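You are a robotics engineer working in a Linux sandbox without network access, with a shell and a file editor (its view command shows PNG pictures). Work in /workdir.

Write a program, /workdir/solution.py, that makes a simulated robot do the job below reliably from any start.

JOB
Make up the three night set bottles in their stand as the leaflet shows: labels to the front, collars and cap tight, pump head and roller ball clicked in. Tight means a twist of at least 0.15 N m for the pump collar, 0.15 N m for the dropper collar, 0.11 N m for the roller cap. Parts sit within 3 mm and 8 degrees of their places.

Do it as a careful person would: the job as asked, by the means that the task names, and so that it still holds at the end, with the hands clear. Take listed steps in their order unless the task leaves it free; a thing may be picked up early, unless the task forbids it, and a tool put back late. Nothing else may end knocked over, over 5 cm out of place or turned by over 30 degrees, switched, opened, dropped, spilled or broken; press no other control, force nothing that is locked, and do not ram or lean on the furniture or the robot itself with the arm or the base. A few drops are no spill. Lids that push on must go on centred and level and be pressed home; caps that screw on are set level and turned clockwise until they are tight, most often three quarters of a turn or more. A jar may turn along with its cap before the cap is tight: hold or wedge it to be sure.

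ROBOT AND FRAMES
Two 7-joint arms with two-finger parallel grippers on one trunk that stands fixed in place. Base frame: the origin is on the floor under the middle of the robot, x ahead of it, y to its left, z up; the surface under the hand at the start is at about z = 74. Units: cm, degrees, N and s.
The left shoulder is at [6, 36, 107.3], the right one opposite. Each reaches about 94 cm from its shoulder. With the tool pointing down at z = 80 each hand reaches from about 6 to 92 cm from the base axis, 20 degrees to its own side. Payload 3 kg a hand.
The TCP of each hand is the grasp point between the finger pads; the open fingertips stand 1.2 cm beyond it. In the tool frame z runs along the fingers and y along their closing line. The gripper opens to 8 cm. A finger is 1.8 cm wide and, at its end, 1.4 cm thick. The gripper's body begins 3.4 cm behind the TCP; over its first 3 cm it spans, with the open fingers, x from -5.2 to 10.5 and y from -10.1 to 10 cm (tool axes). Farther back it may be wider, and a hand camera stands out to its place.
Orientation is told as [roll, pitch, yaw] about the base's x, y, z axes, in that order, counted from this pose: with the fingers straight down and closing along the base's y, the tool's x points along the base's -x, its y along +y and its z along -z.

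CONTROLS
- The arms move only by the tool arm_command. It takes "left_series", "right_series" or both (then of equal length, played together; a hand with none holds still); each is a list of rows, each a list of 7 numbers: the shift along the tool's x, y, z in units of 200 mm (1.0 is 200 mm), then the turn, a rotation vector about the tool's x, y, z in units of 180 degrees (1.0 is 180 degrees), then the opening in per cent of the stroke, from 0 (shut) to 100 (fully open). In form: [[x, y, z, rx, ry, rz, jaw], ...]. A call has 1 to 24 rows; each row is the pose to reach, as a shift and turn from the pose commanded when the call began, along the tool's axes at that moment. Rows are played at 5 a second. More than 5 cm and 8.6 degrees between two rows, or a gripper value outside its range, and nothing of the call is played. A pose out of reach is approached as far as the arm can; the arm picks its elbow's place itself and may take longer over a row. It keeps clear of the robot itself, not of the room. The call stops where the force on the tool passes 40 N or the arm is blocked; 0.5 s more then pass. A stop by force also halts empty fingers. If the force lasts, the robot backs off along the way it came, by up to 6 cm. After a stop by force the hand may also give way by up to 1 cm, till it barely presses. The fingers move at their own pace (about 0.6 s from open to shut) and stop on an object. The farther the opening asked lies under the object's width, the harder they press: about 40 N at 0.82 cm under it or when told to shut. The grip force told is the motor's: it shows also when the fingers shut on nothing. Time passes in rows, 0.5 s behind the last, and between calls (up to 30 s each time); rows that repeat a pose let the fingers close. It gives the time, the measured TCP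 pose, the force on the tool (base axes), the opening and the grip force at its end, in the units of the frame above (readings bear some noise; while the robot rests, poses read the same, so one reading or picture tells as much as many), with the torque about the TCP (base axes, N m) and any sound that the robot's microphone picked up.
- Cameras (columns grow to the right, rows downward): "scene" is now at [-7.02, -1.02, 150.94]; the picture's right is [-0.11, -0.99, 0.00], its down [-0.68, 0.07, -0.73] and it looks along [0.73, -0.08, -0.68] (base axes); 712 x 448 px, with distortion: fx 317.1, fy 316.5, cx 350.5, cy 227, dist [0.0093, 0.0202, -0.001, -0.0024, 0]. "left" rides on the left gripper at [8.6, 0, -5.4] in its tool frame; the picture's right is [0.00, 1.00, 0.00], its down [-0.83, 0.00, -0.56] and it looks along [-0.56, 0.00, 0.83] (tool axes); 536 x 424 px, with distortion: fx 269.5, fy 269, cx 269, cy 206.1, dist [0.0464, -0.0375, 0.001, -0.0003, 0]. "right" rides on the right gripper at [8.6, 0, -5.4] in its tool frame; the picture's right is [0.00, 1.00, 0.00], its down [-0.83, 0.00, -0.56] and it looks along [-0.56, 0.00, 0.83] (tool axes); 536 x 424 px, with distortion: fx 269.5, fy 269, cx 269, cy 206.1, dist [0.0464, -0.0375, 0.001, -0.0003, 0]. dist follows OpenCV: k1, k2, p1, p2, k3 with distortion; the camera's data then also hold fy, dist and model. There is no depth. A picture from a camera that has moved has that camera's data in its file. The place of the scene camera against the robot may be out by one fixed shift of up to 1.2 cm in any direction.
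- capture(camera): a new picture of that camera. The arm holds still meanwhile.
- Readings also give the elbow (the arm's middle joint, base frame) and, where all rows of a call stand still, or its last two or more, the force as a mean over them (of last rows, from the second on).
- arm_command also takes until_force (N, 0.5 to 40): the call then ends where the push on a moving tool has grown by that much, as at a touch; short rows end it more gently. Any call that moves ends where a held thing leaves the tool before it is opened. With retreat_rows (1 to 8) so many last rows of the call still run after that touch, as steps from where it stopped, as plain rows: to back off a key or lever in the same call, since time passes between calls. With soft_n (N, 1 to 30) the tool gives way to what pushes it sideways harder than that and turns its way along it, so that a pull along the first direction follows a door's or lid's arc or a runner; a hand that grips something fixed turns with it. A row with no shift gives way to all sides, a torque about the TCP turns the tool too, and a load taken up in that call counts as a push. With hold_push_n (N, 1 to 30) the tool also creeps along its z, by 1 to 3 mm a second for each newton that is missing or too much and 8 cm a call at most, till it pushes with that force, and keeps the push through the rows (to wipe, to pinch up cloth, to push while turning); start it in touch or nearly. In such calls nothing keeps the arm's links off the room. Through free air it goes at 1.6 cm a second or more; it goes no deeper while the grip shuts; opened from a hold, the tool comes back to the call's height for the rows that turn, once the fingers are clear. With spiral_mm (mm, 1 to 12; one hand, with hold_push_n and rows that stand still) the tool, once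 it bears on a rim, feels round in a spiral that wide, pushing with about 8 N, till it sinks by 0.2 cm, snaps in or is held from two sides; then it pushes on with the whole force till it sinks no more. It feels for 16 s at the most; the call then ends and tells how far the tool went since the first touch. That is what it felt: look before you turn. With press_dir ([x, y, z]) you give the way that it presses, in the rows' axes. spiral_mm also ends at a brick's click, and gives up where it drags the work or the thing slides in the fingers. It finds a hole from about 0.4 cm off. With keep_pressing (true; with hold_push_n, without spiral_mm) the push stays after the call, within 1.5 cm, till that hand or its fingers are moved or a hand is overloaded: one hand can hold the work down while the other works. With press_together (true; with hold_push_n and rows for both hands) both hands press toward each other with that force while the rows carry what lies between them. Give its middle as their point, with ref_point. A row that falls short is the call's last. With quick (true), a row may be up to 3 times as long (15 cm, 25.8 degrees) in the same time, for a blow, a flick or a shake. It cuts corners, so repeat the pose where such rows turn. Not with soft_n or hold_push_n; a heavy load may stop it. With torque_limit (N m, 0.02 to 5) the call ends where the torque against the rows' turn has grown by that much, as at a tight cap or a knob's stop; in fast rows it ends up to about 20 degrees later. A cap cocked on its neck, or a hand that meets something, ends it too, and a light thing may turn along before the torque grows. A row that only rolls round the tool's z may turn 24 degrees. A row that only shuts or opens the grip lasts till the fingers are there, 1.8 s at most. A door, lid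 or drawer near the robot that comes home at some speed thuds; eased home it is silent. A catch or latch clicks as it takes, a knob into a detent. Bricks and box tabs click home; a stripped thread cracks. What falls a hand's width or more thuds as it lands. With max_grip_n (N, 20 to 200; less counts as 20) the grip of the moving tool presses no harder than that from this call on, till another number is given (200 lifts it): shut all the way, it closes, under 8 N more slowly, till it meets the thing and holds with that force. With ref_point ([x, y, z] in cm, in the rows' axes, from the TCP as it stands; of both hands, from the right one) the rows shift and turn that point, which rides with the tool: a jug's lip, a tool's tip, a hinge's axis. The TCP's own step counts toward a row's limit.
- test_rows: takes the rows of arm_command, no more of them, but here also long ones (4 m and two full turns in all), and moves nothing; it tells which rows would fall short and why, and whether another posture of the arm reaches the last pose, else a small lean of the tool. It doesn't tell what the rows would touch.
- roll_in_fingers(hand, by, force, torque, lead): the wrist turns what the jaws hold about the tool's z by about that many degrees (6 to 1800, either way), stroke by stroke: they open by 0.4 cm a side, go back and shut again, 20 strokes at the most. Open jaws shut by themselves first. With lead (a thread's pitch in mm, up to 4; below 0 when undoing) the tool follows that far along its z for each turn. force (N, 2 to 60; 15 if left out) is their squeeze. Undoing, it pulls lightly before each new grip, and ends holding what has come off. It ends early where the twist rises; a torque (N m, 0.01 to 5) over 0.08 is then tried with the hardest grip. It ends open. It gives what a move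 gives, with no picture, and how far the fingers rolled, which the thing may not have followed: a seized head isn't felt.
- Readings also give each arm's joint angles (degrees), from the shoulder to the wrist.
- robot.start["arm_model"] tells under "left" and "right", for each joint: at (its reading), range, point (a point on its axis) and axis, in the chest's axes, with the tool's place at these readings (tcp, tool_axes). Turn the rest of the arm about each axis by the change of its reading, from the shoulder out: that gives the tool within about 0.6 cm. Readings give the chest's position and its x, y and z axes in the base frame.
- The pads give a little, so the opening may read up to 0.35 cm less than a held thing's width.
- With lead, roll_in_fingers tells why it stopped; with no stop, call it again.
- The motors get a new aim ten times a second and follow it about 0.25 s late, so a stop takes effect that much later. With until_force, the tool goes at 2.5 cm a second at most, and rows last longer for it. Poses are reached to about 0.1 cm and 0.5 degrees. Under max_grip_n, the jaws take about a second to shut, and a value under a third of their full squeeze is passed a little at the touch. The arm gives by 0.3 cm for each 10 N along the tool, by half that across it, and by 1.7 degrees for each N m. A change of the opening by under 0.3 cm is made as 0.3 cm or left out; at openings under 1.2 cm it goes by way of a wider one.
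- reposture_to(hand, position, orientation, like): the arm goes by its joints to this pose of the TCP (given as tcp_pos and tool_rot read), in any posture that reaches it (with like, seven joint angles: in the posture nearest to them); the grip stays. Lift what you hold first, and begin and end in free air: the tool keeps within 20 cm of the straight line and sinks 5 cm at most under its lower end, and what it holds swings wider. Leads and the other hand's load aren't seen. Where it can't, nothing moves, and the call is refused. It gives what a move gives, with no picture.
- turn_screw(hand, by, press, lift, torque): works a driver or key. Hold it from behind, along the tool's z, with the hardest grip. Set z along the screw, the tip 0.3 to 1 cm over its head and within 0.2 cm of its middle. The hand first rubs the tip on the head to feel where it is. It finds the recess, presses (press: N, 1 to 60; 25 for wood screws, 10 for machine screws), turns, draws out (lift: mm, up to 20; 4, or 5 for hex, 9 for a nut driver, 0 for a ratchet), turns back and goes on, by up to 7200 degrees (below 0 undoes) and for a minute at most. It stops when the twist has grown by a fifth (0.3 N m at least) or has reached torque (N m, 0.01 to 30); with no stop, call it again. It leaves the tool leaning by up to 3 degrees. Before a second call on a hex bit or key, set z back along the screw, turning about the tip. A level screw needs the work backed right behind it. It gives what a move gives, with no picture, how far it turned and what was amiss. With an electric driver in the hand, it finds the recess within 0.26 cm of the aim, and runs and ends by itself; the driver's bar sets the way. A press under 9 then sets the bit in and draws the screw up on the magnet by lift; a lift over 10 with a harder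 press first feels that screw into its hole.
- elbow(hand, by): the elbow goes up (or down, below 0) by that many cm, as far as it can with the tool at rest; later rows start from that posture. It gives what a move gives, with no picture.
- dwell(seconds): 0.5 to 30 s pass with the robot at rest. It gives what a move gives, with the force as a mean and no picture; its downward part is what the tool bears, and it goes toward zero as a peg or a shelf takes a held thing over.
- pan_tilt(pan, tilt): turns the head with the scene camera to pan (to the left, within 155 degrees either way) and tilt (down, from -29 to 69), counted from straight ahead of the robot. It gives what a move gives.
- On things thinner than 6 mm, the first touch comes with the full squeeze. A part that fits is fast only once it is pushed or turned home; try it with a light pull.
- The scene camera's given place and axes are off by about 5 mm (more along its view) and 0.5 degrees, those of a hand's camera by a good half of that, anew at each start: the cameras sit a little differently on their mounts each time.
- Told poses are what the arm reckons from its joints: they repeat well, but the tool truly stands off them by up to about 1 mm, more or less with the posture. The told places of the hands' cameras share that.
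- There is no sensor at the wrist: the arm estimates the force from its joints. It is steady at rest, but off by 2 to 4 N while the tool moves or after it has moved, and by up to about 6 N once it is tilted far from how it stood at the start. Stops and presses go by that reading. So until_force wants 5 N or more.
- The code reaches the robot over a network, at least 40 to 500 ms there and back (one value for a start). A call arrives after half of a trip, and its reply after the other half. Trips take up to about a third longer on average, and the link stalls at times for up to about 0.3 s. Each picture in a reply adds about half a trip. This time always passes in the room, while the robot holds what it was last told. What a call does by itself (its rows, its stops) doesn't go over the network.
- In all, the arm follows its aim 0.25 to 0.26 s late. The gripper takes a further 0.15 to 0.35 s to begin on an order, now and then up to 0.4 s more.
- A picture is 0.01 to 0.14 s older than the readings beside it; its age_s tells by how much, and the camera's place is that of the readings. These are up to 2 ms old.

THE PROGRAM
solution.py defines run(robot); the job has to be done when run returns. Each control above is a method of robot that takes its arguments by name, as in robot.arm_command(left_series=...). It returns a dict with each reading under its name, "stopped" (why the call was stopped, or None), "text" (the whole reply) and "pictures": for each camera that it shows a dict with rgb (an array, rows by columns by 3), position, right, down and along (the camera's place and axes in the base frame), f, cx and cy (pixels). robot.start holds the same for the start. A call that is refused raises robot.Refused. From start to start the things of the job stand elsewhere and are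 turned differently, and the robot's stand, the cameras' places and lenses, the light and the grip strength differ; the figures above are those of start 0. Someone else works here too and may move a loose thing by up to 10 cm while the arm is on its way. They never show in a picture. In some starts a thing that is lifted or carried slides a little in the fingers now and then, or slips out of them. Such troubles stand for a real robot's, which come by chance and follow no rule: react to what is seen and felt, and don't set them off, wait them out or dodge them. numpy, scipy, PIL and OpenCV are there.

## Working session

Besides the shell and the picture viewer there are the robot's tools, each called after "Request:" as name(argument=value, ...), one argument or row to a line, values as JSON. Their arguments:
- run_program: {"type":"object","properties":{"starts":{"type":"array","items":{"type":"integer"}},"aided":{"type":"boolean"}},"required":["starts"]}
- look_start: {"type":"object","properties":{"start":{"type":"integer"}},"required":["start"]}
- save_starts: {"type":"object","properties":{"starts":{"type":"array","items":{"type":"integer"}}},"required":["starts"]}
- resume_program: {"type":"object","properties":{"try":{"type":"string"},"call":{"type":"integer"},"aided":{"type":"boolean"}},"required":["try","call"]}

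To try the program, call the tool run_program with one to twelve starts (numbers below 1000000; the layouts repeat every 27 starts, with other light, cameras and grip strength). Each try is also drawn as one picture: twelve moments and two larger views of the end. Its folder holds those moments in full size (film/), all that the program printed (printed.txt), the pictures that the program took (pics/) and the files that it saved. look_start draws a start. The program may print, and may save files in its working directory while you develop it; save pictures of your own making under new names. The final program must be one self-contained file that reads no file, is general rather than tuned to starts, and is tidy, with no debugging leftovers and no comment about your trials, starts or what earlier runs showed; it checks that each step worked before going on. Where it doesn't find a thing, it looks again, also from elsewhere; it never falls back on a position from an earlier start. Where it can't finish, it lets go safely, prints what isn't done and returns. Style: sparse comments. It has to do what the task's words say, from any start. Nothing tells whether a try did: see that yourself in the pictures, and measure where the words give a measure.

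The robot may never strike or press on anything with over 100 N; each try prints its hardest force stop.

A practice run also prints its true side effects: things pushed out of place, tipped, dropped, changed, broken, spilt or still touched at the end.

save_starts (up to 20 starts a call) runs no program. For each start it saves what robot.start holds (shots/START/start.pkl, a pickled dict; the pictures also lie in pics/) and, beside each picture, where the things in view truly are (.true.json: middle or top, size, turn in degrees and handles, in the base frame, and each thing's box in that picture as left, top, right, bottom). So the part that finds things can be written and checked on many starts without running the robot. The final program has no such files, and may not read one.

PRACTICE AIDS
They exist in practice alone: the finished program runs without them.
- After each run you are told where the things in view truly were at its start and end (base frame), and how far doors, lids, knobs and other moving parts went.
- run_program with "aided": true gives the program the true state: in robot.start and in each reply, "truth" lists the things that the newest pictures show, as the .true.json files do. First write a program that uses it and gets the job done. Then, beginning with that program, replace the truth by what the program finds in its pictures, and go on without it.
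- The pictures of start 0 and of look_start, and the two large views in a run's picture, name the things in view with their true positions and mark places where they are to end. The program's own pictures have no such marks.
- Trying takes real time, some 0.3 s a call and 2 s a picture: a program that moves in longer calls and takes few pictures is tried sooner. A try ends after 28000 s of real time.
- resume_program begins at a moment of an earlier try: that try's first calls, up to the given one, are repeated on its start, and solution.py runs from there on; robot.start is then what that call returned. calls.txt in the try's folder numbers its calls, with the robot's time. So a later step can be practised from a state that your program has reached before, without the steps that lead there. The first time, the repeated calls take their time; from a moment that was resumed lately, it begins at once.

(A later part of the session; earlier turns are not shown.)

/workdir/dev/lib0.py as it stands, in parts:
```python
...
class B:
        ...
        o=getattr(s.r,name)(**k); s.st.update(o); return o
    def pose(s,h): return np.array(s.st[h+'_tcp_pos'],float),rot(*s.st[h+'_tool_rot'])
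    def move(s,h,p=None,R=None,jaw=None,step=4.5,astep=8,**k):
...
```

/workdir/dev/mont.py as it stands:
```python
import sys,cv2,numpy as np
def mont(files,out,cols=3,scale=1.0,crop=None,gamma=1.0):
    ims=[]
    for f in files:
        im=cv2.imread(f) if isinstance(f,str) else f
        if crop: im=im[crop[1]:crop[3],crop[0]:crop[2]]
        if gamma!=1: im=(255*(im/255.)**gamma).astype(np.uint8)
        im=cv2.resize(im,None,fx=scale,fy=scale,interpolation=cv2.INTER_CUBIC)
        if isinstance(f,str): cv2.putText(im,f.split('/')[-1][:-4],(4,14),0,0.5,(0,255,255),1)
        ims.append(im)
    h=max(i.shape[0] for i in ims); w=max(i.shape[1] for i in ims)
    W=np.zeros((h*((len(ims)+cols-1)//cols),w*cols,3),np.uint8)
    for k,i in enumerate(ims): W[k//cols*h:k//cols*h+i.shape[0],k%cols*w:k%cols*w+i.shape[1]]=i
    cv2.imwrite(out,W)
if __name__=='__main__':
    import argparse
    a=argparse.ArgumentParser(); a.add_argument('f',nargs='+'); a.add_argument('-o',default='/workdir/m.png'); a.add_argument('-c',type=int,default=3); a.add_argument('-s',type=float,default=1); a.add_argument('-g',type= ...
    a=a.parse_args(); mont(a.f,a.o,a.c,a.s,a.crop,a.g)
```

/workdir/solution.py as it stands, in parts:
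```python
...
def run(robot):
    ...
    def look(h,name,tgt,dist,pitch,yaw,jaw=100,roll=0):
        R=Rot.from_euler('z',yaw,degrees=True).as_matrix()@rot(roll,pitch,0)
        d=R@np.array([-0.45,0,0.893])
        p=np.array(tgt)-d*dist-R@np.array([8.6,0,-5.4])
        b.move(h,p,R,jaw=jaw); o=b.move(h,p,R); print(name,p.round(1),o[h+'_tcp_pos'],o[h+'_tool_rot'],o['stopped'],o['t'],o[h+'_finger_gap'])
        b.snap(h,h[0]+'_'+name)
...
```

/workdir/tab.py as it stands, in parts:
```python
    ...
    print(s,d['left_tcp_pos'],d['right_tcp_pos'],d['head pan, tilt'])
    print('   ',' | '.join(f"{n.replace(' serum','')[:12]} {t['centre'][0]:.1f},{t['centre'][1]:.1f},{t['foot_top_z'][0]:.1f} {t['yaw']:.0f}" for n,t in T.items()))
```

Request:
run_program(
  starts=[16,20,19,26],
  aided=true,
)

```text
start 16: the program ran to its end; ended at 93 s after 70 calls; force stops 0; side effects: none; picture: runs/007_start16/film.png
truly, at the start (base frame, cm): bottle stand middle [72.2, 0.3, 75.4], turned -88.0 degrees; lotion bottle middle [76.0, 29.5, 79.4], turned -76.0 degrees; serum bottle middle [76.1, -20.0, 78.4], turned -103.0 degrees; eye gel bottle middle [76.0, 19.0, 78.0], turned -102.0 degrees; pump stem middle [76.5, 36.0, 79.8], turned -90.0 degrees; dropper pipette middle [78.7, -36.9, 79.2], turned -83.0 degrees; pump collar middle [69.0, 32.0, 75.3], turned -90.0 degrees; pump head middle [69.3, 22.8, 75.3], turned -20.0 degrees; dropper collar middle [69.6, -24.4, 75.3], turned -83.0 degrees; roller ball middle [71.8, -37.7, 75.7], turned -83.0 degrees; roller cap middle [74.3, -29.8, 76.0], turned -83.0 degrees; left serum tray middle [73.0, 26.5, 78.2], turned -90.0 degrees
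truly, at the end (base frame, cm): bottle stand middle [72.2, 0.3, 75.4], turned -88.0 degrees; lotion bottle middle [76.0, 29.5, 79.4], turned -76.0 degrees; serum bottle middle [76.1, -20.0, 78.4], turned -103.0 degrees; eye gel bottle middle [76.0, 19.0, 78.0], turned -102.0 degrees; pump stem middle [76.5, 36.0, 79.8], turned -90.0 degrees; dropper pipette middle [78.7, -36.9, 79.2], turned -83.0 degrees; pump collar middle [69.0, 32.0, 75.3], turned -90.0 degrees; pump head middle [69.3, 22.8, 75.3], turned -20.0 degrees; dropper collar middle [69.6, -24.4, 75.3], turned -83.0 degrees; roller ball middle [71.8, -37.7, 75.7], turned -83.0 degrees; roller cap middle [74.3, -29.8, 76.0], turned -83.0 degrees; left serum tray middle [73.0, 26.5, 78.2], turned -90.0 degrees; right serum tray middle [74.1, -27.9, 77.3], turned -83.0 degrees
t0 [67.6 30.8 98.4] [67.62, 30.64, 98.29] [0.0, 0.0, 0.0] None 8.8 7.99
t1 [70.8 30.8 92.1] [70.77, 30.74, 92.12] [0.0, 0.0, 0.0] None 11.1 4.0
t2 [69.4 25.3 91.9] [69.35, 25.34, 91.82] [-0.1, -15.0, 59.7] None 14.6 7.99
t3 [69.4 36.2 91.9] [69.38, 36.25, 91.88] [-0.3, -14.8, -59.9] None 19.6 0.0
t4 [64.3 30.8 88.7] [64.26, 30.78, 88.71] [-0.2, -30.1, 0.3] None 23.2 7.99
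s0 [67.3  0.3 96.8] [67.28, 0.27, 96.76] [-0.1, 0.1, 0.0] None 26.7 7.99
s1 [70.9  0.3 89.6] [70.98, 0.34, 89.69] [0.2, -0.1, 0.0] None 29.5 4.0
s2 [72.2  2.5 91.4] [72.18, 2.54, 91.46] [0.0, -0.2, -90.1] None 33.8 7.99
s3 [68.7  3.8 90.8] [68.68, 3.78, 90.85] [-0.1, -9.9, -45.1] None 37.0 0.0
s4 [70.8 -1.4 91.4] [70.8, -1.36, 91.43] [0.1, 0.1, 49.9] None 41.3 7.99
s5 [64.4  0.3 87.4] [64.35, 0.38, 87.31] [0.1, -27.7, 0.5] None 44.8 7.99
t0 [ 70.3 -28.9  98.4] [70.32, -28.9, 98.42] [-0.1, 0.2, -0.1] None 51.7 7.99
t1 [ 73.4 -28.9  92.1] [73.49, -28.94, 92.22] [0.4, 0.1, 0.4] None 54.5 4.0
t2 [ 72.1 -23.5  91.9] [72.01, -23.47, 91.88] [0.1, -15.0, -60.1] None 58.0 7.99
t3 [ 72.1 -34.3  91.9] [72.12, -34.37, 91.89] [-0.2, -15.0, 60.1] None 63.1 0.0
t4 [ 67.  -28.9  88.7] [66.91, -28.9, 88.69] [-0.1, -30.0, -0.1] None 67.4 7.99
s0 [67.3  0.3 96.8] [67.37, 0.33, 96.84] [0.2, 0.0, -0.2] None 70.7 7.99
s1 [70.9  0.3 89.6] [70.88, 0.33, 89.65] [0.0, -0.2, -0.2] None 73.0 4.0
s2 [72.2 -1.9 91.4] [72.21, -1.88, 91.51] [-0.1, -0.1, 89.8] None 77.5 7.99
s3 [68.7 -3.2 90.8] [68.72, -3.11, 90.83] [-0.3, -10.0, 45.1] None 80.6 0.0
s4 [70.8  2.  91.4] [70.77, 1.97, 91.48] [0.0, -0.2, -50.0] None 85.0 7.99
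s5 [64.4  0.3 87.4] [64.41, 0.28, 87.36] [0.1, -28.1, -0.3] None 89.3 7.99

start 20: the program ran to its end; ended at 95 s after 70 calls; force stops 0; side effects: none; picture: runs/007_start20/film.png
truly, at the start (base frame, cm): bottle stand middle [72.0, 0.4, 75.4], turned -93.0 degrees; lotion bottle middle [76.0, 29.5, 79.4], turned -76.0 degrees; serum bottle middle [78.4, -19.2, 78.4], turned -117.0 degrees; eye gel bottle middle [76.0, 19.0, 78.0], turned -102.0 degrees; dropper pipette middle [76.9, -36.1, 79.2], turned -97.0 degrees; pump collar middle [69.0, 32.0, 75.3], turned -90.0 degrees; pump head middle [69.2, 22.8, 75.3], turned -20.0 degrees; dropper collar middle [71.0, -21.8, 75.3], turned -97.0 degrees; roller ball middle [70.0, -35.3, 75.7], turned -97.0 degrees; roller cap middle [74.3, -28.2, 76.0], turned -97.0 degrees; right serum tray middle [74.5, -26.2, 77.3], turned -97.0 degrees; left serum tray middle [73.0, 26.5, 78.2], turned -90.0 degrees
truly, at the end (base frame, cm): bottle stand middle [72.0, 0.4, 75.4], turned -93.0 degrees; lotion bottle middle [76.0, 29.5, 79.4], turned -76.0 degrees; serum bottle middle [78.4, -19.2, 78.4], turned -117.0 degrees; eye gel bottle middle [76.0, 19.0, 78.0], turned -102.0 degrees; pump stem middle [76.5, 36.0, 79.8], turned -90.0 degrees; dropper pipette middle [76.9, -36.1, 79.2], turned -97.0 degrees; pump collar middle [69.0, 32.0, 75.3], turned -90.0 degrees; pump head middle [69.2, 22.8, 75.3], turned -20.0 degrees; dropper collar middle [71.0, -21.8, 75.3], turned -97.0 degrees; roller ball middle [70.0, -35.3, 75.7], turned -97.0 degrees; roller cap middle [74.3, -28.2, 76.0], turned -97.0 degrees; left serum tray middle [73.0, 26.5, 78.2], turned -90.0 degrees; right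 serum tray middle [74.5, -26.2, 77.3], turned -97.0 degrees
t0 [67.6 30.8 98.4] [67.56, 30.77, 98.34] [0.0, 0.0, 0.1] None 7.0 8.0
t1 [70.8 30.8 92.1] [70.77, 30.74, 92.14] [0.0, 0.0, 0.1] None 10.0 4.0
t2 [69.4 25.3 91.9] [69.34, 25.2, 91.97] [0.3, -14.9, 59.4] None 13.8 8.0
t3 [69.4 36.2 91.9] [69.4, 36.15, 91.97] [0.2, -15.0, -59.7] None 19.0 0.0
t4 [64.3 30.8 88.7] [64.2, 30.86, 88.69] [0.2, -29.9, -0.2] None 22.8 8.0
s0 [67.1  0.4 96.8] [67.1, 0.45, 96.8] [-0.4, 0.1, -0.1] None 26.5 8.0
s1 [70.7  0.4 89.6] [70.76, 0.36, 89.72] [0.2, 0.1, 0.3] None 29.3 4.0
s2 [72.   2.6 91.4] [72.04, 2.68, 91.45] [-0.3, 0.1, -89.6] None 33.8 8.0
s3 [68.5  3.9 90.8] [68.53, 3.87, 90.9] [0.1, -10.0, -45.1] None 37.2 0.0
s4 [70.6 -1.3 91.4] [70.54, -1.27, 91.41] [0.0, -0.1, 49.7] None 41.7 8.0
s5 [64.2  0.4 87.4] [64.26, 0.43, 87.39] [-0.3, -27.8, 0.7] None 45.5 8.0
t0 [ 71.4 -27.7  98.4] [71.47, -27.57, 98.38] [0.0, 0.0, 0.0] None 53.5 8.0
t1 [ 74.6 -27.7  92.1] [74.66, -27.68, 92.14] [0.0, 0.1, 0.0] None 56.5 4.0
t2 [ 73.2 -22.3  91.9] [73.19, -22.26, 91.93] [0.2, -15.0, -60.0] None 60.3 8.0
t3 [ 73.2 -33.1  91.9] [73.18, -33.03, 91.94] [0.0, -14.6, 59.7] None 65.4 0.0
t4 [ 68.1 -27.7  88.7] [68.1, -27.63, 88.7] [0.2, -30.0, 0.1] None 69.2 7.97
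s0 [67.1  0.4 96.8] [67.05, 0.45, 96.82] [0.3, -0.1, 0.4] None 72.8 7.97
s1 [70.7  0.4 89.6] [70.7, 0.4, 89.56] [-0.2, 0.0, -0.2] None 75.3 3.98
s2 [72.  -1.8 91.4] [71.99, -1.86, 91.41] [0.1, -0.3, 90.0] None 80.0 7.97
s3 [68.5 -3.1 90.8] [68.45, -3.08, 90.8] [0.2, -9.8, 45.2] None 83.4 0.0
s4 [70.6  2.1 91.4] [70.55, 2.11, 91.48] [0.0, 0.0, -49.8] None 88.0 8.0
s5 [64.2  0.4 87.4] [64.22, 0.42, 87.32] [0.1, -27.9, -0.1] None 91.8 8.0

start 19: the program ran to its end; ended at 77 s after 70 calls; force stops 0; side effects: none; picture: runs/007_start19/film.png
truly, at the start (base frame, cm): bottle stand middle [75.0, 0.0, 75.4], turned -90.0 degrees; lotion bottle middle [77.5, 28.5, 79.4], turned -79.0 degrees; serum bottle middle [76.4, -19.4, 78.4], turned -113.0 degrees; eye gel bottle middle [76.9, 18.0, 78.0], turned -105.0 degrees; pump stem middle [78.3, 34.9, 79.8], turned -93.0 degrees; dropper pipette middle [75.9, -36.4, 79.2], turned -93.0 degrees; pump collar middle [70.6, 31.3, 75.3], turned -93.0 degrees; pump head middle [70.3, 22.1, 75.3], turned -23.0 degrees; dropper collar middle [69.2, -22.5, 75.3], turned -93.0 degrees; roller ball middle [68.9, -36.0, 75.7], turned -93.0 degrees; roller cap middle [72.9, -28.7, 76.0], turned -93.0 degrees; left serum tray middle [74.3, 25.6, 78.2], turned -93.0 degrees; right serum tray middle [73.0, -26.7, 77.3], turned -93.0 degrees
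truly, at the end (base frame, cm): bottle stand middle [75.0, 0.0, 75.4], turned -90.0 degrees; lotion bottle middle [77.5, 28.5, 79.4], turned -79.0 degrees; serum bottle middle [76.4, -19.4, 78.4], turned -113.0 degrees; eye gel bottle middle [76.9, 18.0, 78.0], turned -105.0 degrees; pump stem middle [78.3, 34.9, 79.8], turned -93.0 degrees; dropper pipette middle [75.9, -36.4, 79.2], turned -93.0 degrees; pump collar middle [70.6, 31.3, 75.3], turned -93.0 degrees; pump head middle [70.3, 22.1, 75.3], turned -23.0 degrees; dropper collar middle [69.2, -22.5, 75.3], turned -93.0 degrees; roller ball middle [68.9, -36.0, 75.7], turned -93.0 degrees; roller cap middle [72.9, -28.7, 76.0], turned -93.0 degrees; right serum tray middle [73.0, -26.7, 77.3], turned -93.0 degrees; left serum tray middle [74.3, 25.6, 78.2], turned -93.0 degrees
t0 [69.1 29.9 98.4] [69.04, 30.04, 98.38] [-0.3, -0.3, 0.1] None 5.6 8.0
t1 [72.3 29.9 92.1] [72.29, 29.91, 92.08] [0.1, 0.1, 0.1] None 8.0 4.0
t2 [70.9 24.5 91.9] [70.94, 24.39, 91.93] [0.6, -15.0, 59.8] None 11.0 8.0
t3 [70.9 35.3 91.9] [70.89, 35.35, 91.87] [0.2, -15.2, -60.3] None 15.4 0.0
t4 [65.8 29.9 88.7] [65.84, 29.93, 88.65] [0.1, -29.8, 0.1] None 18.6 7.97
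s0 [70.1  0.  96.8] [70.09, 0.08, 96.74] [-0.1, 0.2, 0.1] None 21.5 7.97
s1 [73.7  0.  89.6] [73.65, -0.04, 89.65] [0.2, 0.1, 0.1] None 23.8 3.97
s2 [75.   2.2 91.4] [74.98, 2.22, 91.36] [0.0, -0.1, -89.9] None 27.7 7.97
s3 [71.5  3.5 90.8] [71.49, 3.44, 90.76] [0.3, -10.0, -45.3] None 30.3 0.0
s4 [73.6 -1.7 91.4] [73.67, -1.7, 91.4] [0.1, 0.1, 50.1] None 34.3 8.0
s5 [67.2  0.  87.4] [67.18, 0.0, 87.35] [-0.2, -28.0, -0.1] None 37.4 8.0
t0 [ 69.8 -28.   98.4] [69.75, -28.11, 98.42] [0.1, -0.1, 0.0] None 42.9 8.0
t1 [ 72.9 -28.   92.1] [72.91, -28.0, 92.16] [0.1, -0.1, 0.0] None 44.9 4.0
t2 [ 71.5 -22.6  91.9] [71.55, -22.63, 91.87] [-0.2, -15.1, -60.0] None 47.9 8.0
t3 [ 71.5 -33.5  91.9] [71.49, -33.48, 91.85] [0.1, -15.2, 59.7] None 52.7 0.0
t4 [ 66.4 -28.   88.7] [66.35, -28.11, 88.72] [0.2, -29.9, -0.1] None 55.8 7.97
s0 [70.1  0.  96.8] [70.13, 0.03, 96.72] [-0.2, 0.1, 0.4] None 58.6 7.97
s1 [73.7  0.  89.6] [73.69, -0.01, 89.69] [0.0, -0.1, 0.0] None 60.8 3.97
s2 [75.  -2.2 91.4] [74.94, -2.11, 91.47] [0.1, 0.1, 89.8] None 64.7 7.97
s3 [71.5 -3.5 90.8] [71.44, -3.48, 90.79] [-0.2, -10.0, 45.0] None 67.4 0.0
s4 [73.6  1.7 91.4] [73.58, 1.74, 91.38] [0.2, 0.2, -49.9] None 71.2 8.0
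s5 [67.2  0.  87.4] [67.24, -0.04, 87.38] [-0.4, -27.8, -0.1] None 74.4 8.0

start 26: the program ran to its end; ended at 114 s after 70 calls; force stops 0; side effects: none; picture: runs/007_start26/film.png
truly, at the start (base frame, cm): bottle stand middle [72.0, -6.0, 75.4], turned -84.0 degrees; lotion bottle middle [76.0, 24.5, 79.4], turned -76.0 degrees; serum bottle middle [76.1, -25.1, 78.4], turned -106.0 degrees; eye gel bottle middle [76.0, 14.0, 78.0], turned -102.0 degrees; pump stem middle [76.5, 31.0, 79.8], turned -90.0 degrees; dropper pipette middle [77.8, -42.0, 79.2], turned -86.0 degrees; pump collar middle [69.0, 27.0, 75.3], turned -90.0 degrees; pump head middle [69.3, 17.8, 75.3], turned -20.0 degrees; dropper collar middle [69.3, -29.1, 75.3], turned -86.0 degrees; roller ball middle [70.8, -42.5, 75.7], turned -86.0 degrees; roller cap middle [73.8, -34.8, 76.0], turned -86.0 degrees; left serum tray middle [73.0, 21.5, 78.2], turned -90.0 degrees; right serum tray middle [73.6, -32.8, 77.3], turned -86.0 degrees
truly, at the end (base frame, cm): bottle stand middle [72.0, -6.0, 75.4], turned -84.0 degrees; lotion bottle middle [76.0, 24.5, 79.4], turned -76.0 degrees; serum bottle middle [76.1, -25.1, 78.4], turned -106.0 degrees; eye gel bottle middle [76.0, 14.0, 78.0], turned -102.0 degrees; pump stem middle [76.5, 31.0, 79.8], turned -90.0 degrees; dropper pipette middle [77.8, -42.0, 79.2], turned -86.0 degrees; pump collar middle [69.0, 27.0, 75.3], turned -90.0 degrees; pump head middle [69.3, 17.8, 75.3], turned -20.0 degrees; dropper collar middle [69.3, -29.1, 75.3], turned -86.0 degrees; roller ball middle [70.8, -42.5, 75.7], turned -86.0 degrees; roller cap middle [73.8, -34.8, 76.0], turned -86.0 degrees; right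 serum tray middle [73.6, -32.8, 77.3], turned -86.0 degrees; left serum tray middle [73.0, 21.5, 78.2], turned -90.0 degrees
t0 [67.6 25.8 98.4] [67.59, 25.85, 98.41] [0.0, -0.1, -0.1] None 7.3 8.0
t1 [70.8 25.8 92.1] [70.75, 25.74, 92.14] [0.0, -0.1, -0.1] None 11.1 4.0
t2 [69.4 20.3 91.9] [69.29, 20.23, 91.95] [0.1, -14.9, 60.1] None 15.9 8.0
t3 [69.4 31.2 91.9] [69.38, 31.13, 91.91] [0.0, -14.9, -59.8] None 22.1 0.0
t4 [64.3 25.8 88.7] [64.21, 25.83, 88.68] [0.1, -30.4, 0.2] None 26.9 8.0
s0 [67.1 -6.  96.8] [67.13, -6.07, 96.8] [-0.3, 0.2, 0.0] None 31.6 8.0
s1 [70.7 -6.  89.6] [70.73, -6.03, 89.71] [-0.1, -0.3, -0.2] None 35.1 4.0
s2 [72.  -3.8 91.4] [72.01, -3.79, 91.52] [0.3, 0.0, -89.9] None 40.7 8.0
s3 [68.5 -2.5 90.8] [68.48, -2.48, 90.74] [-0.1, -10.0, -45.1] None 45.1 0.0
s4 [70.6 -7.7 91.4] [70.61, -7.61, 91.36] [-0.2, 0.1, 49.7] None 50.6 8.0
s5 [64.2 -6.  87.4] [64.12, -6.0, 87.39] [-0.1, -27.9, 0.1] None 55.1 8.0
t0 [ 70.  -34.   98.4] [70.02, -33.93, 98.43] [0.0, 0.0, -0.1] None 62.6 8.0
t1 [ 73.2 -34.   92.1] [73.24, -33.89, 92.18] [-0.1, -0.3, 0.3] None 66.1 4.0
t2 [ 71.8 -28.5  91.9] [71.81, -28.52, 91.93] [-0.3, -15.0, -59.9] None 70.8 8.0
t3 [ 71.8 -39.4  91.9] [71.88, -39.46, 91.93] [0.2, -15.0, 59.8] None 76.8 0.0
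t4 [ 66.7 -34.   88.7] [66.67, -34.0, 88.64] [0.2, -30.0, -0.2] None 81.6 8.0
s0 [67.1 -6.  96.8] [67.17, -6.07, 96.69] [0.0, -0.1, 0.1] None 86.1 8.0
s1 [70.7 -6.  89.6] [70.67, -5.93, 89.68] [-0.1, 0.1, 0.0] None 90.2 4.0
s2 [72.  -8.2 91.4] [72.02, -8.27, 91.33] [-0.1, 0.0, 89.9] None 95.7 8.0
s3 [68.5 -9.5 90.8] [68.5, -9.46, 90.72] [0.1, -9.8, 45.1] None 99.8 0.0
s4 [70.6 -4.3 91.4] [70.68, -4.21, 91.37] [0.1, 0.2, -49.5] None 105.3 7.95
s5 [64.2 -6.  87.4] [64.21, -6.09, 87.43] [0.1, -27.9, 0.0] None 110.0 7.95
```

```bash
cd /workdir/runs; python3 - <<'E'
import sys; sys.path.insert(0,'/workdir/dev')
from mont import *
def c(f,x,y,w=90,h=110):
    return cv2.imread(f)[y:y+h,x:x+w]
L=[c('005_start12/Lside1.png',245,185),c('005_start12/Lside1.png',155,180),c('005_start12/Lside1.png',395,225),c('005_start12/Rside2.png',190,170),c('005_start12/Rside2.png',435,150),
c('005_start12/Lside1.png',385,314),c('005_start12/Rside1.png',305,300),c('005_start12/Rside2.png',235,280),c('006_start12/ball2.png',228,125),c('006_start12/stem3.png',226,110,90,130)]
mont(L,'/workdir/m.png',5,3.6,gamma=0.75)
E
```

```text
(no output)
```

View /workdir/m.png

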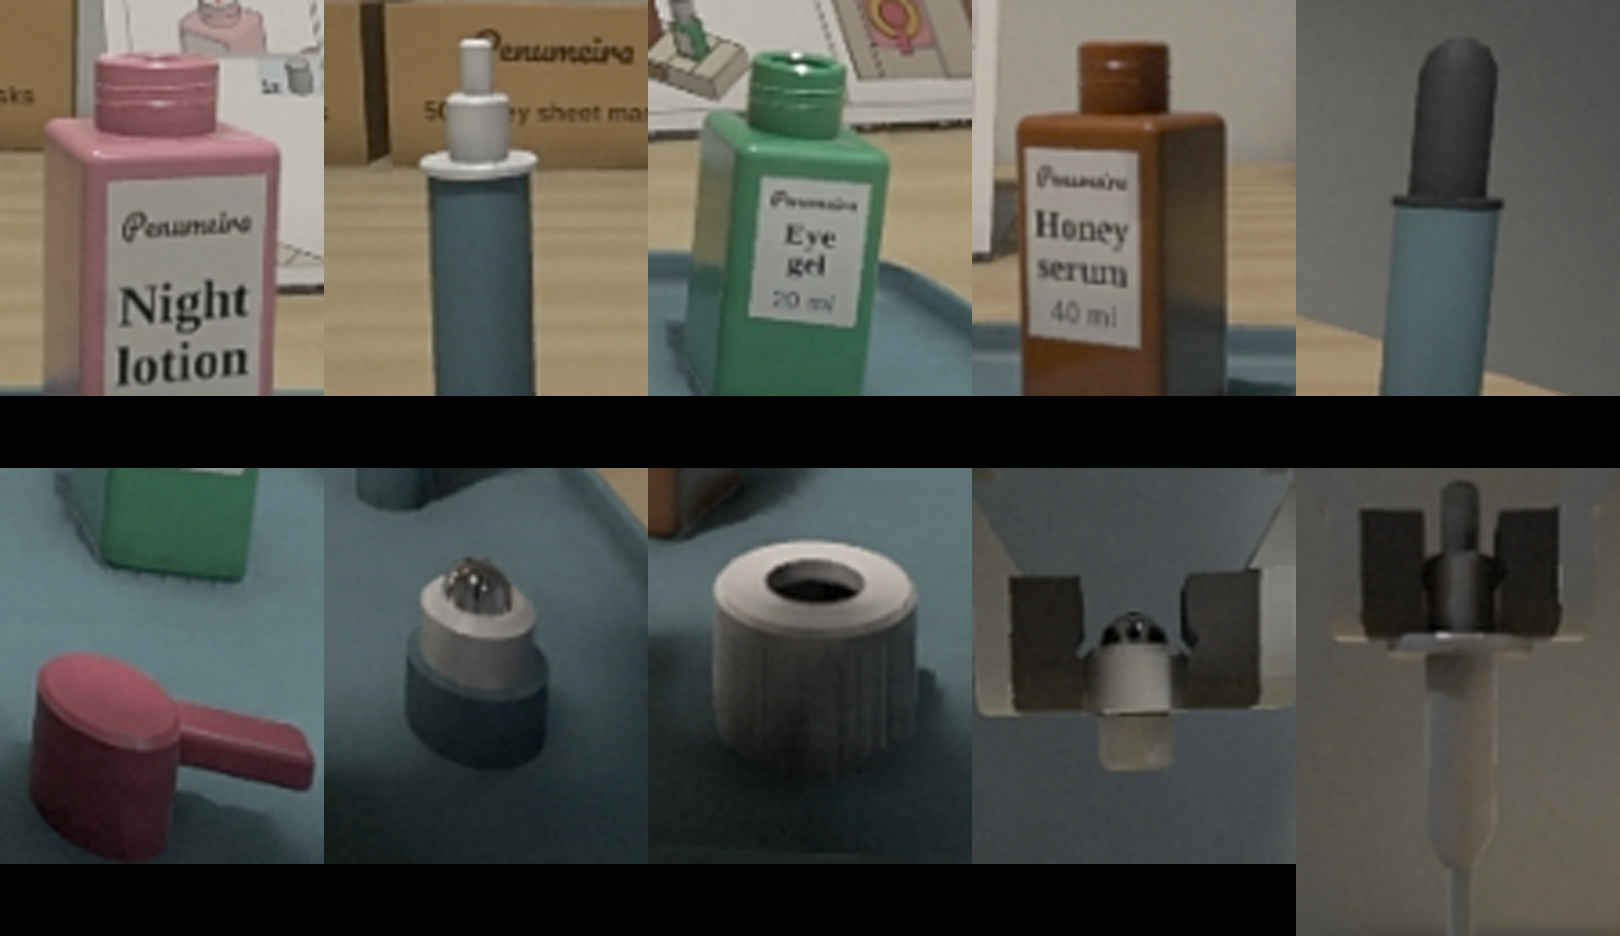

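```bash
cd /workdir/dev; cat > core.py <<'E'
import math
import numpy as np
import cv2
from scipy.spatial.transform import Rotation

UP = np.array([0.0, 0.0, 1.0])
TOOL_DOWN = np.diag([-1.0, 1.0, -1.0])


def turn(rotvec):
    return cv2.Rodrigues(np.radians(np.asarray(rotvec, float)))[0]


def about_z(angle):
    return turn(UP * angle)


def unit(v):
    return v / np.maximum(np.linalg.norm(v, axis=-1, keepdims=True), 1e-9)


def wrap(angle):
    return (angle + 180) % 360 - 180


class Shape:
    """Edges and opaque solids of a thing, in its own frame.

    An edge sample with a radius stands for the silhouette of a rod of that radius."""

    def __init__(self):
        self.points, self.tangents, self.radii = np.zeros((0, 3)), np.zeros((0, 3)), np.zeros(0)
        self.boxes, self.rods = [], []

    def edge(self, points, tangents, radius):
        for r in (radius, -radius) if radius else (0,):
            self.points = np.vstack([self.points, points])
            self.tangents = np.vstack([self.tangents, np.broadcast_to(tangents, points.shape)])
            self.radii = np.r_[self.radii, np.full(len(points), r)]

    def line(self, a, b, radius=0, step=0.2):
        a, b = np.array(a, float), np.array(b, float)
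        n = max(2, int(np.linalg.norm(b - a) / step + 0.37))
        self.edge(a + (b - a) * ((np.arange(n) + 0.5) / n)[:, None], unit(b - a), radius)

    def loop(self, corners, radius=0, step=0.2):
        for a, b in zip(corners, corners[1:] + corners[:1]):
            self.line(a, b, radius, step)

    def ring(self, r, z, radius=0, at=(0, 0), n=32):
        a = np.arange(n) * 2 * np.pi / n
        c, s = np.cos(a), np.sin(a)
        self.edge(np.c_[at[0] + r * c, at[1] + r * s, np.full(n, z)], np.c_[-s, c, 0 * a], radius)

    def rod(self, r, z0, z1, at=(0, 0), rims=(True, True), step=0.15):
        self.line((*at, z0 + 0.05), (*at, z1 - 0.05), r, step)
        for z, drawn in zip((z0, z1), rims):
            if drawn:
                self.ring(r, z, at=at)
        self.rods.append((*at, r, z0, z1))

    def block(self, low, high, r, step=0.25):
        """A box whose edges are rounded by r."""
        low, high = np.array(low, float), np.array(high, float)
        ends = np.array([low + r, high - r])
        for axis in range(3):
            for i, j in ((0, 0), (0, 1), (1, 0), (1, 1)):
                a, b = ends.copy()
                u, v = (axis + 1) % 3, (axis + 2) % 3
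                a[u] = b[u] = ends[i, u]
                a[v] = b[v] = ends[j, v]
                self.line(a, b, r, step)
            lo, hi = ends.copy()
            lo[axis], hi[axis] = low[axis], high[axis]
            self.boxes.append((lo, hi))


def rectangle(x0, x1, y0, y1, z):
    return [(x0, y0, z), (x1, y0, z), (x1, y1, z), (x0, y1, z)]


def front_rectangle(half, y, z0, z1):
    return [(-half, y, z0), (half, y, z0), (half, y, z1), (-half, y, z1)]


class Body:
    def __init__(self, shape, pos, axes):
        self.shape, self.pos, self.axes = shape, np.array(pos, float), np.array(axes, float)

    def world(self, local):
        return self.pos + np.asarray(local, float) @ self.axes.T

    @property
    def yaw(self):
        return math.degrees(math.atan2(self.axes[1, 0], self.axes[0, 0]))

    def outline(self, eye):
        s = self.shape
        points, tangents = self.world(s.points), s.tangents @ self.axes.T
        to_eye = eye - points
        to_eye -= tangents * (to_eye * tangents).sum(1, keepdims=True)
        sine = np.clip(np.abs(s.radii) / np.maximum(np.linalg.norm(to_eye, axis=1), 1e-6), 0, 1)
        to_eye = unit(to_eye)
        side = np.cross(tangents, to_eye) * (s.radii * np.sqrt(1 - sine ** 2))[:, None]
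        return points + side + to_eye * (np.abs(s.radii) * sine)[:, None], tangents

    def hides(self, points, eye, margin):
        """Which points this body, grown by margin, covers as seen from eye."""
        start = (points - self.pos) @ self.axes
        way = (eye - points) @ self.axes
        way[np.abs(way) < 1e-9] = 1e-9
        hidden = np.zeros(len(points), bool)
        for low, high in self.shape.boxes:
            a, b = (low - margin - start) / way, (high + margin - start) / way
            hidden |= np.maximum(np.minimum(a, b).max(1), 0) < np.minimum(np.maximum(a, b).min(1), 1)
        flat = (way[:, :2] ** 2).sum(1)
        for x, y, r, z0, z1 in self.shape.rods:
            offset = start[:, :2] - (x, y)
            mid = -(offset * way[:, :2]).sum(1) / flat
            half = np.sqrt(np.maximum(mid ** 2 - ((offset ** 2).sum(1) - (r + margin) ** 2) / flat, 0))
            a, b = (z0 - margin - start[:, 2]) / way[:, 2], (z1 + margin - start[:, 2]) / way[:, 2]
            enter = np.maximum(np.maximum(mid - half, np.minimum(a, b)), 0)
            hidden |= enter < np.minimum(np.minimum(mid + half, np.maximum(a, b)), 1)
        return hidden


class View:
    """A picture with its camera; mount is the camera's shift (cm) and turn (degrees) in its own axes."""

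    def __init__(self, picture, mount, blockers=()):
        self.rgb = np.ascontiguousarray(picture["rgb"])
        self.told_eye = np.array(picture["position"], float)
        u, _, vt = np.linalg.svd(np.array([picture[k] for k in ("right", "down", "along")], float))
        self.told_axes = u @ vt
        self.focal = np.array([picture["f"], picture.get("fy", picture["f"])], float)
        self.centre = np.array([picture["cx"], picture["cy"]], float)
        self.dist = np.array(picture.get("dist", np.zeros(5)), float)
        self.size = np.array(self.rgb.shape[1::-1])
        self.blockers = list(blockers)
        self.tone = cv2.GaussianBlur(np.sqrt(self.rgb.astype(np.float32) + 10), (0, 0), 0.6)
        self.mount(mount)

    def mount(self, mount):
        self.eye = self.told_eye + mount[:3] @ self.told_axes
        self.axes = turn(mount[3:]) @ self.told_axes

    def project(self, points):
        p = (points - self.eye) @ self.axes.T
        depth = np.maximum(p[..., 2], 1e-3)
        x, y = np.clip(p[..., 0] / depth, -1.6, 1.6), np.clip(p[..., 1] / depth, -1.2, 1.2)
        k1, k2, p1, p2, k3 = self.dist
        r2 = x * x + y * y
        gain = 1 + r2 * (k1 + r2 * (k2 + r2 * k3))
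        bent = np.stack([x * gain + 2 * p1 * x * y + p2 * (r2 + 2 * x * x),
                         y * gain + 2 * p2 * x * y + p1 * (r2 + 2 * y * y)], -1)
        bent[(p[..., 2] < 1) | (r2 > 2.2)] = 9
        return bent * self.focal + self.centre

    def rays(self, pixels):
        pixels = (np.asarray(pixels, float).reshape(-1, 1, 2) - self.centre) / self.focal
        flat = cv2.undistortPoints(pixels, np.eye(3), self.dist)[:, 0]
        return np.c_[flat, np.ones(len(flat))] @ self.axes

    def on_level(self, pixels, z):
        rays = self.rays(pixels)
        return self.eye + rays * ((z - self.eye[2]) / np.minimum(rays[:, 2:], -1e-3))

    def inside(self, pixels, border=3):
        return ((pixels > border) & (pixels < self.size - 1 - border)).all(-1)

    def sample(self, image, pixels):
        grid = pixels.reshape(len(pixels), -1, 2).astype(np.float32)
        values = cv2.remap(image, grid, None, cv2.INTER_LINEAR, borderMode=cv2.BORDER_REPLICATE)
        return values.reshape(pixels.shape[:-1] + image.shape[2:])

    def edges_of(self, body, others=()):
        """Indices, pixels and normals of the body's edge samples that are in plain sight."""
        points, tangents = body.outline(self.eye)
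        pixels = self.project(points)
        along = (self.project(points + 0.02 * tangents) - pixels) / 0.02
        scale = self.focal[0] / np.linalg.norm(points - self.eye, axis=1)
        seen = self.inside(pixels) & (np.linalg.norm(along, axis=1) > 0.3 * scale)
        seen &= ~body.hides(points, self.eye, -0.012)
        for other in others:
            if other is not body:
                seen &= ~other.hides(points, self.eye, -0.012)
        for blocker in self.blockers:
            if blocker.shape is not body.shape:
                seen &= ~blocker.hides(points, self.eye, 0.1)
        index = np.flatnonzero(seen)
        return index, pixels[index], unit(along[index]) @ np.array([[0, 1.0], [-1, 0]])

    def nearest_edges(self, pixels, normals, reach):
        """Offset along each normal to the likeliest edge within reach, and that edge's strength."""
        steps = np.arange(-reach - 1.5, reach + 1.6, 0.5)
        line = pixels[:, None] + normals[:, None] * steps[:, None]
        sideways = normals[:, None, ::-1] * (1, -1)
        profile = sum(self.sample(self.tone, line + k * sideways) for k in (-1, 0, 1)) / 3
        slope = np.linalg.norm(profile[:, 2:] - profile[:, :-2], axis=2)
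        left, mid, right = slope[:, :-2], slope[:, 1:-1], slope[:, 2:]
        steps = steps[2:-2]
        score = np.where((mid >= left) & (mid > right), np.minimum(mid, 1.5) * np.exp(-(steps / reach) ** 2), 0)
        pick = np.arange(len(pixels)), score.argmax(1)
        left, mid, right = left[pick], mid[pick], right[pick]
        offset = steps[pick[1]] + 0.25 * (right - left) / np.maximum(2 * mid - left - right, 1e-6)
        return offset, np.where(score[pick] > 0, mid, 0)


def adjust(place, spread, pairs, others=(), reaches=(6, 4, 3, 2, 2, 1.5)):
    """Moves the parameters that place() applies till the bodies' edges lie on those in the views.

    Returns the parameters and the share of the edge samples that were matched."""
    spread = np.asarray(spread, float)
    x = np.zeros(len(spread))
    share = 0.0
    for reach in reaches:
        place(x)
        found = []
        for view, body in pairs:
            index, pixels, normals = view.edges_of(body, others)
            if len(index):
                offset, strength = view.nearest_edges(pixels, normals, reach)
                found.append((view, body, index, pixels, normals, offset, strength))
        if not found:
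            return x, 0.0
        offset = np.concatenate([f[5] for f in found])
        trust = np.clip((np.concatenate([f[6] for f in found]) - 0.15) / 0.5, 0, 1)
        slopes = np.zeros((len(offset), len(x)))
        for k, step in enumerate(np.eye(len(x)) * 1e-3):
            place(x + step)
            slopes[:, k] = np.concatenate([((view.project(body.outline(view.eye)[0][index]) - pixels) * normals).sum(1)
                                           for view, body, index, pixels, normals, _, _ in found]) / 1e-3
        change = np.zeros(len(x))
        for _ in range(6):
            weight = trust / (1 + ((offset - slopes @ change) / (0.3 * reach)) ** 2) ** 2
            change = np.linalg.solve(slopes.T @ (slopes * weight[:, None]) + np.diag(spread ** -2),
                                     slopes.T @ (weight * offset) - x / spread ** 2)
        x = x + change
        share = float(np.mean((np.abs(offset - slopes @ change) < 0.8) * trust))
    place(x)
    return x, share
E
cat > shp.py <<'E'
from core import *
D=dict(
 stand=dict(hx=10.,hy=3.8,h=2.8,p0=-6.2,p1=0.,p2=6.2,w0=2.0,w1=1.7,w2=1.4,lw=4.5,l0=.7,l1=2.3),
 lotion=dict(w=1.9,hb=8.5,rr=.25,rn=1.1,ri=.78,h=10.,lw=1.5,l0=2.8,l1=7.8),
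 serum=dict(w=1.6,hb=6.7,rr=.25,rn=.85,ri=.55,h=8.,lw=1.25,l0=2.3,l1=6.1),
 gel=dict(w=1.3,hb=5.8,rr=.25,rn=.85,ri=.55,h=7.2,lw=1.,l0=2.4,l1=5.3),
 stem=dict(rf=1.15,tf=.2,r1=.6,z1=1.4,r2=.3,z2=2.6),
 pipette=dict(rf=.85,tf=.15,r1=.62,z2=3.2),
 ball=dict(r=.75,h=.95,rb=.5,zb=.9),
 pcollar=dict(r=1.6,h=1.8,ri=.66),dcollar=dict(r=1.3,h=1.8,ri=.67),cap=dict(r=1.2,h=3.2),
 head=dict(r=.9,h=1.8,w=.35,z0=1.05,z1=1.65,l=2.4),
 ltray=dict(hx=13.5,hy=8.,h=1.2,rr=.2,c=1.2),rtray=dict(hx=13.5,hy=8.,h=1.2,rr=.2,c=1.2),
 finger=dict(hx=.9,t=1.0,t2=1.4,z0=-.8,z1=1.2),
)
def build(n,d=None):
    d=type('o',(),d or D[n]); s=Shape()
    if n=='stand':
        s.loop(rectangle(-d.hx,d.hx,-d.hy,d.hy,d.h),step=.4)
        for p,w in((d.p0,d.w0),(d.p1,d.w1),(d.p2,d.w2)): s.loop(rectangle(p-w,p+w,-w,w,d.h))
        s.loop(front_rectangle(d.lw,-d.hy,d.l0,d.l1),step=.4)
        s.boxes.append((np.array([-d.hx,-d.hy,0]),np.array([d.hx,d.hy,d.h])))
    elif n in('lotion','serum','gel'):
        s.block((-d.w,-d.w,0),(d.w,d.w,d.hb),d.rr)
        s.rod(d.rn,d.hb,d.h,rims=(False,True)); s.ring(d.ri,d.h)
        s.loop(front_rectangle(d.lw,-d.w-.02,d.l0,d.l1))
    elif n=='stem':
        s.rod(d.rf,0,d.tf); s.rod(d.r1,d.tf,d.z1,rims=(False,True)); s.rod(d.r2,d.z1,d.z2,rims=(False,True))
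    elif n=='pipette':
        s.rod(d.rf,0,d.tf); s.rod(d.r1,d.tf,d.z2-d.r1,rims=(False,False))
        for a in(20,45,70): s.ring(1e-3,d.z2-d.r1,d.r1,n=8)
    elif n=='ball':
        s.rod(d.r,0,d.h); s.ring(d.rb,d.h)
    elif n in('pcollar','dcollar'):
        s.rod(d.r,0,d.h); s.ring(d.ri,d.h)
    elif n=='cap': s.rod(d.r,0,d.h)
    elif n=='head':
        s.rod(d.r,0,d.h); s.block((-d.w,-d.l,d.z0),(d.w,-d.r+.1,d.z1),.08,.15)
    elif n in('ltray','rtray'):
        for sg in(-1,1):
            s.line((-d.hx+d.c,sg*(d.hy-d.rr),d.h-d.rr),(d.hx-d.c,sg*(d.hy-d.rr),d.h-d.rr),d.rr,.5)
            s.line((sg*(d.hx-d.rr),-d.hy+d.c,d.h-d.rr),(sg*(d.hx-d.rr),d.hy-d.c,d.h-d.rr),d.rr,.5)
    elif n=='finger':
        s.line((d.hx,0.15,d.z1),(d.hx,d.t2,d.z1),step=.1); s.line((d.hx,0.15,d.z0),(d.hx,d.t,d.z0),step=.1); s.line((-d.hx,0.15,d.z0),(-d.hx,d.t,d.z0),step=.1)
        s.line((d.hx,d.t,d.z0),(d.hx,d.t,d.z1),step=.1); s.line((d.hx,d.t,d.z0),(-d.hx,d.t,d.z0),step=.1); s.line((d.hx,d.t2,d.z0+.2),(d.hx,d.t2,d.z1),step=.1)
    return s
E
cat > data.py <<'E'
import pickle,glob,json,os
from shp import *
NAMES={'bottle stand':'stand','lotion bottle':'lotion','serum bottle':'serum','eye gel bottle':'gel','pump stem':'stem','dropper pipette':'pipette','pump collar':'pcollar','pump head':'head','dropper collar':'dcollar','roller ball':'ball','roller cap':'cap','left serum tray':'ltray','right serum tray':'rtray'}
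def tool(st,h): return np.array(st[h+'_tcp_pos']),Rotation.from_euler('xyz',st[h+'_tool_rot'],degrees=True).as_matrix()@TOOL_DOWN
JAW=Shape()
for lo,hi in[((-.9,-.1,-.9),(.9,1.4,1.2)),((-.9,.9,-1.6),(.9,2.1,-.7)),((-1.,1.3,-2.4),(1.,2.8,-1.5)),((-1.1,1.4,-5),(1.1,3.3,-2.3))]: JAW.boxes.append((np.array(lo),np.array(hi)))
def fingers(shape,st,h):
    p,R=tool(st,h); g=st[h+'_finger_gap']
    return [Body(shape,p+R[:,1]*sg*g/2,R*np.array([1,sg,1])) for sg in(1,-1)]
def truepose(t):
    n=NAMES[t['name']]; p=np.array(t['centre'],float); p[2]=t['foot_top_z'][0]; R=about_z(t['yaw'])
    if n=='head': p+=R@[0,.75,0]
    p[2]+={'stem':7.8,'pipette':6.0,'ball':.8}.get(n,0)
    return p,R
def load(run):
    V={};T={}
    for f in sorted(glob.glob(run+'/*.pkl')):
        p,tr,st=pickle.load(open(f,'rb')); k=os.path.basename(f)[:-4]; h='left' if k[0] in 'lLS' else 'right'
        v=View(p,np.zeros(6),fingers(JAW,st,h)); v.hand=h; v.st=st; v.name=k; V[k]=v
        for t in (tr if isinstance(tr,list) else tr['things']):
            if t['name'] in NAMES: T[NAMES[t['name']]]=truepose(t)
    return V,T
def draw(view,bodies,others=(),scale=3,crop=None,gamma=.7):
    im=(255*(view.rgb[...,::-1]/255.)**gamma).astype(np.uint8)
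    im=cv2.resize(im,None,fx=scale,fy=scale,interpolation=cv2.INTER_CUBIC)
    allp=[]
    for b in bodies:
        i,px,n=view.edges_of(b,others); allp.append(px)
        for q in px: cv2.circle(im,tuple(np.round(((q+.5)*scale-.5)*8).astype(int)),8,(0,255,255),-1,cv2.LINE_AA,3)
    if crop:
        a=np.vstack(allp); c=(a.min(0)+a.max(0))/2 if len(a) else view.size/2
        x,y=np.clip(c-np.array(crop)/2,0,view.size-crop).astype(int)
        im=im[y*scale:(y+crop[1])*scale,x*scale:(x+crop[0])*scale]
    return cv2.rotate(im,cv2.ROTATE_180)
E
cat > t1.py <<'E'
from data import *
from mont import mont
V,T=load('../runs/007_start19')
B={n:Body(build(n),*T[n]) for n in T}
F=build('finger')
out=[]
for k in['l_t1','l_s1','r_t1','r_s2']:
    v=V[k]; v2=v.blockers; 
    im=draw(v,list(B.values()),list(B.values()),2); v.blockers=[]
    im2=draw(v,fingers(F,v.st,v.hand),(),2); 
    im[:300]=im2[:300]
    out.append(im[100:750,100:1000])
mont(out,'../m.png',2)
E
python3 t1.py
```

```text
(no output)
```

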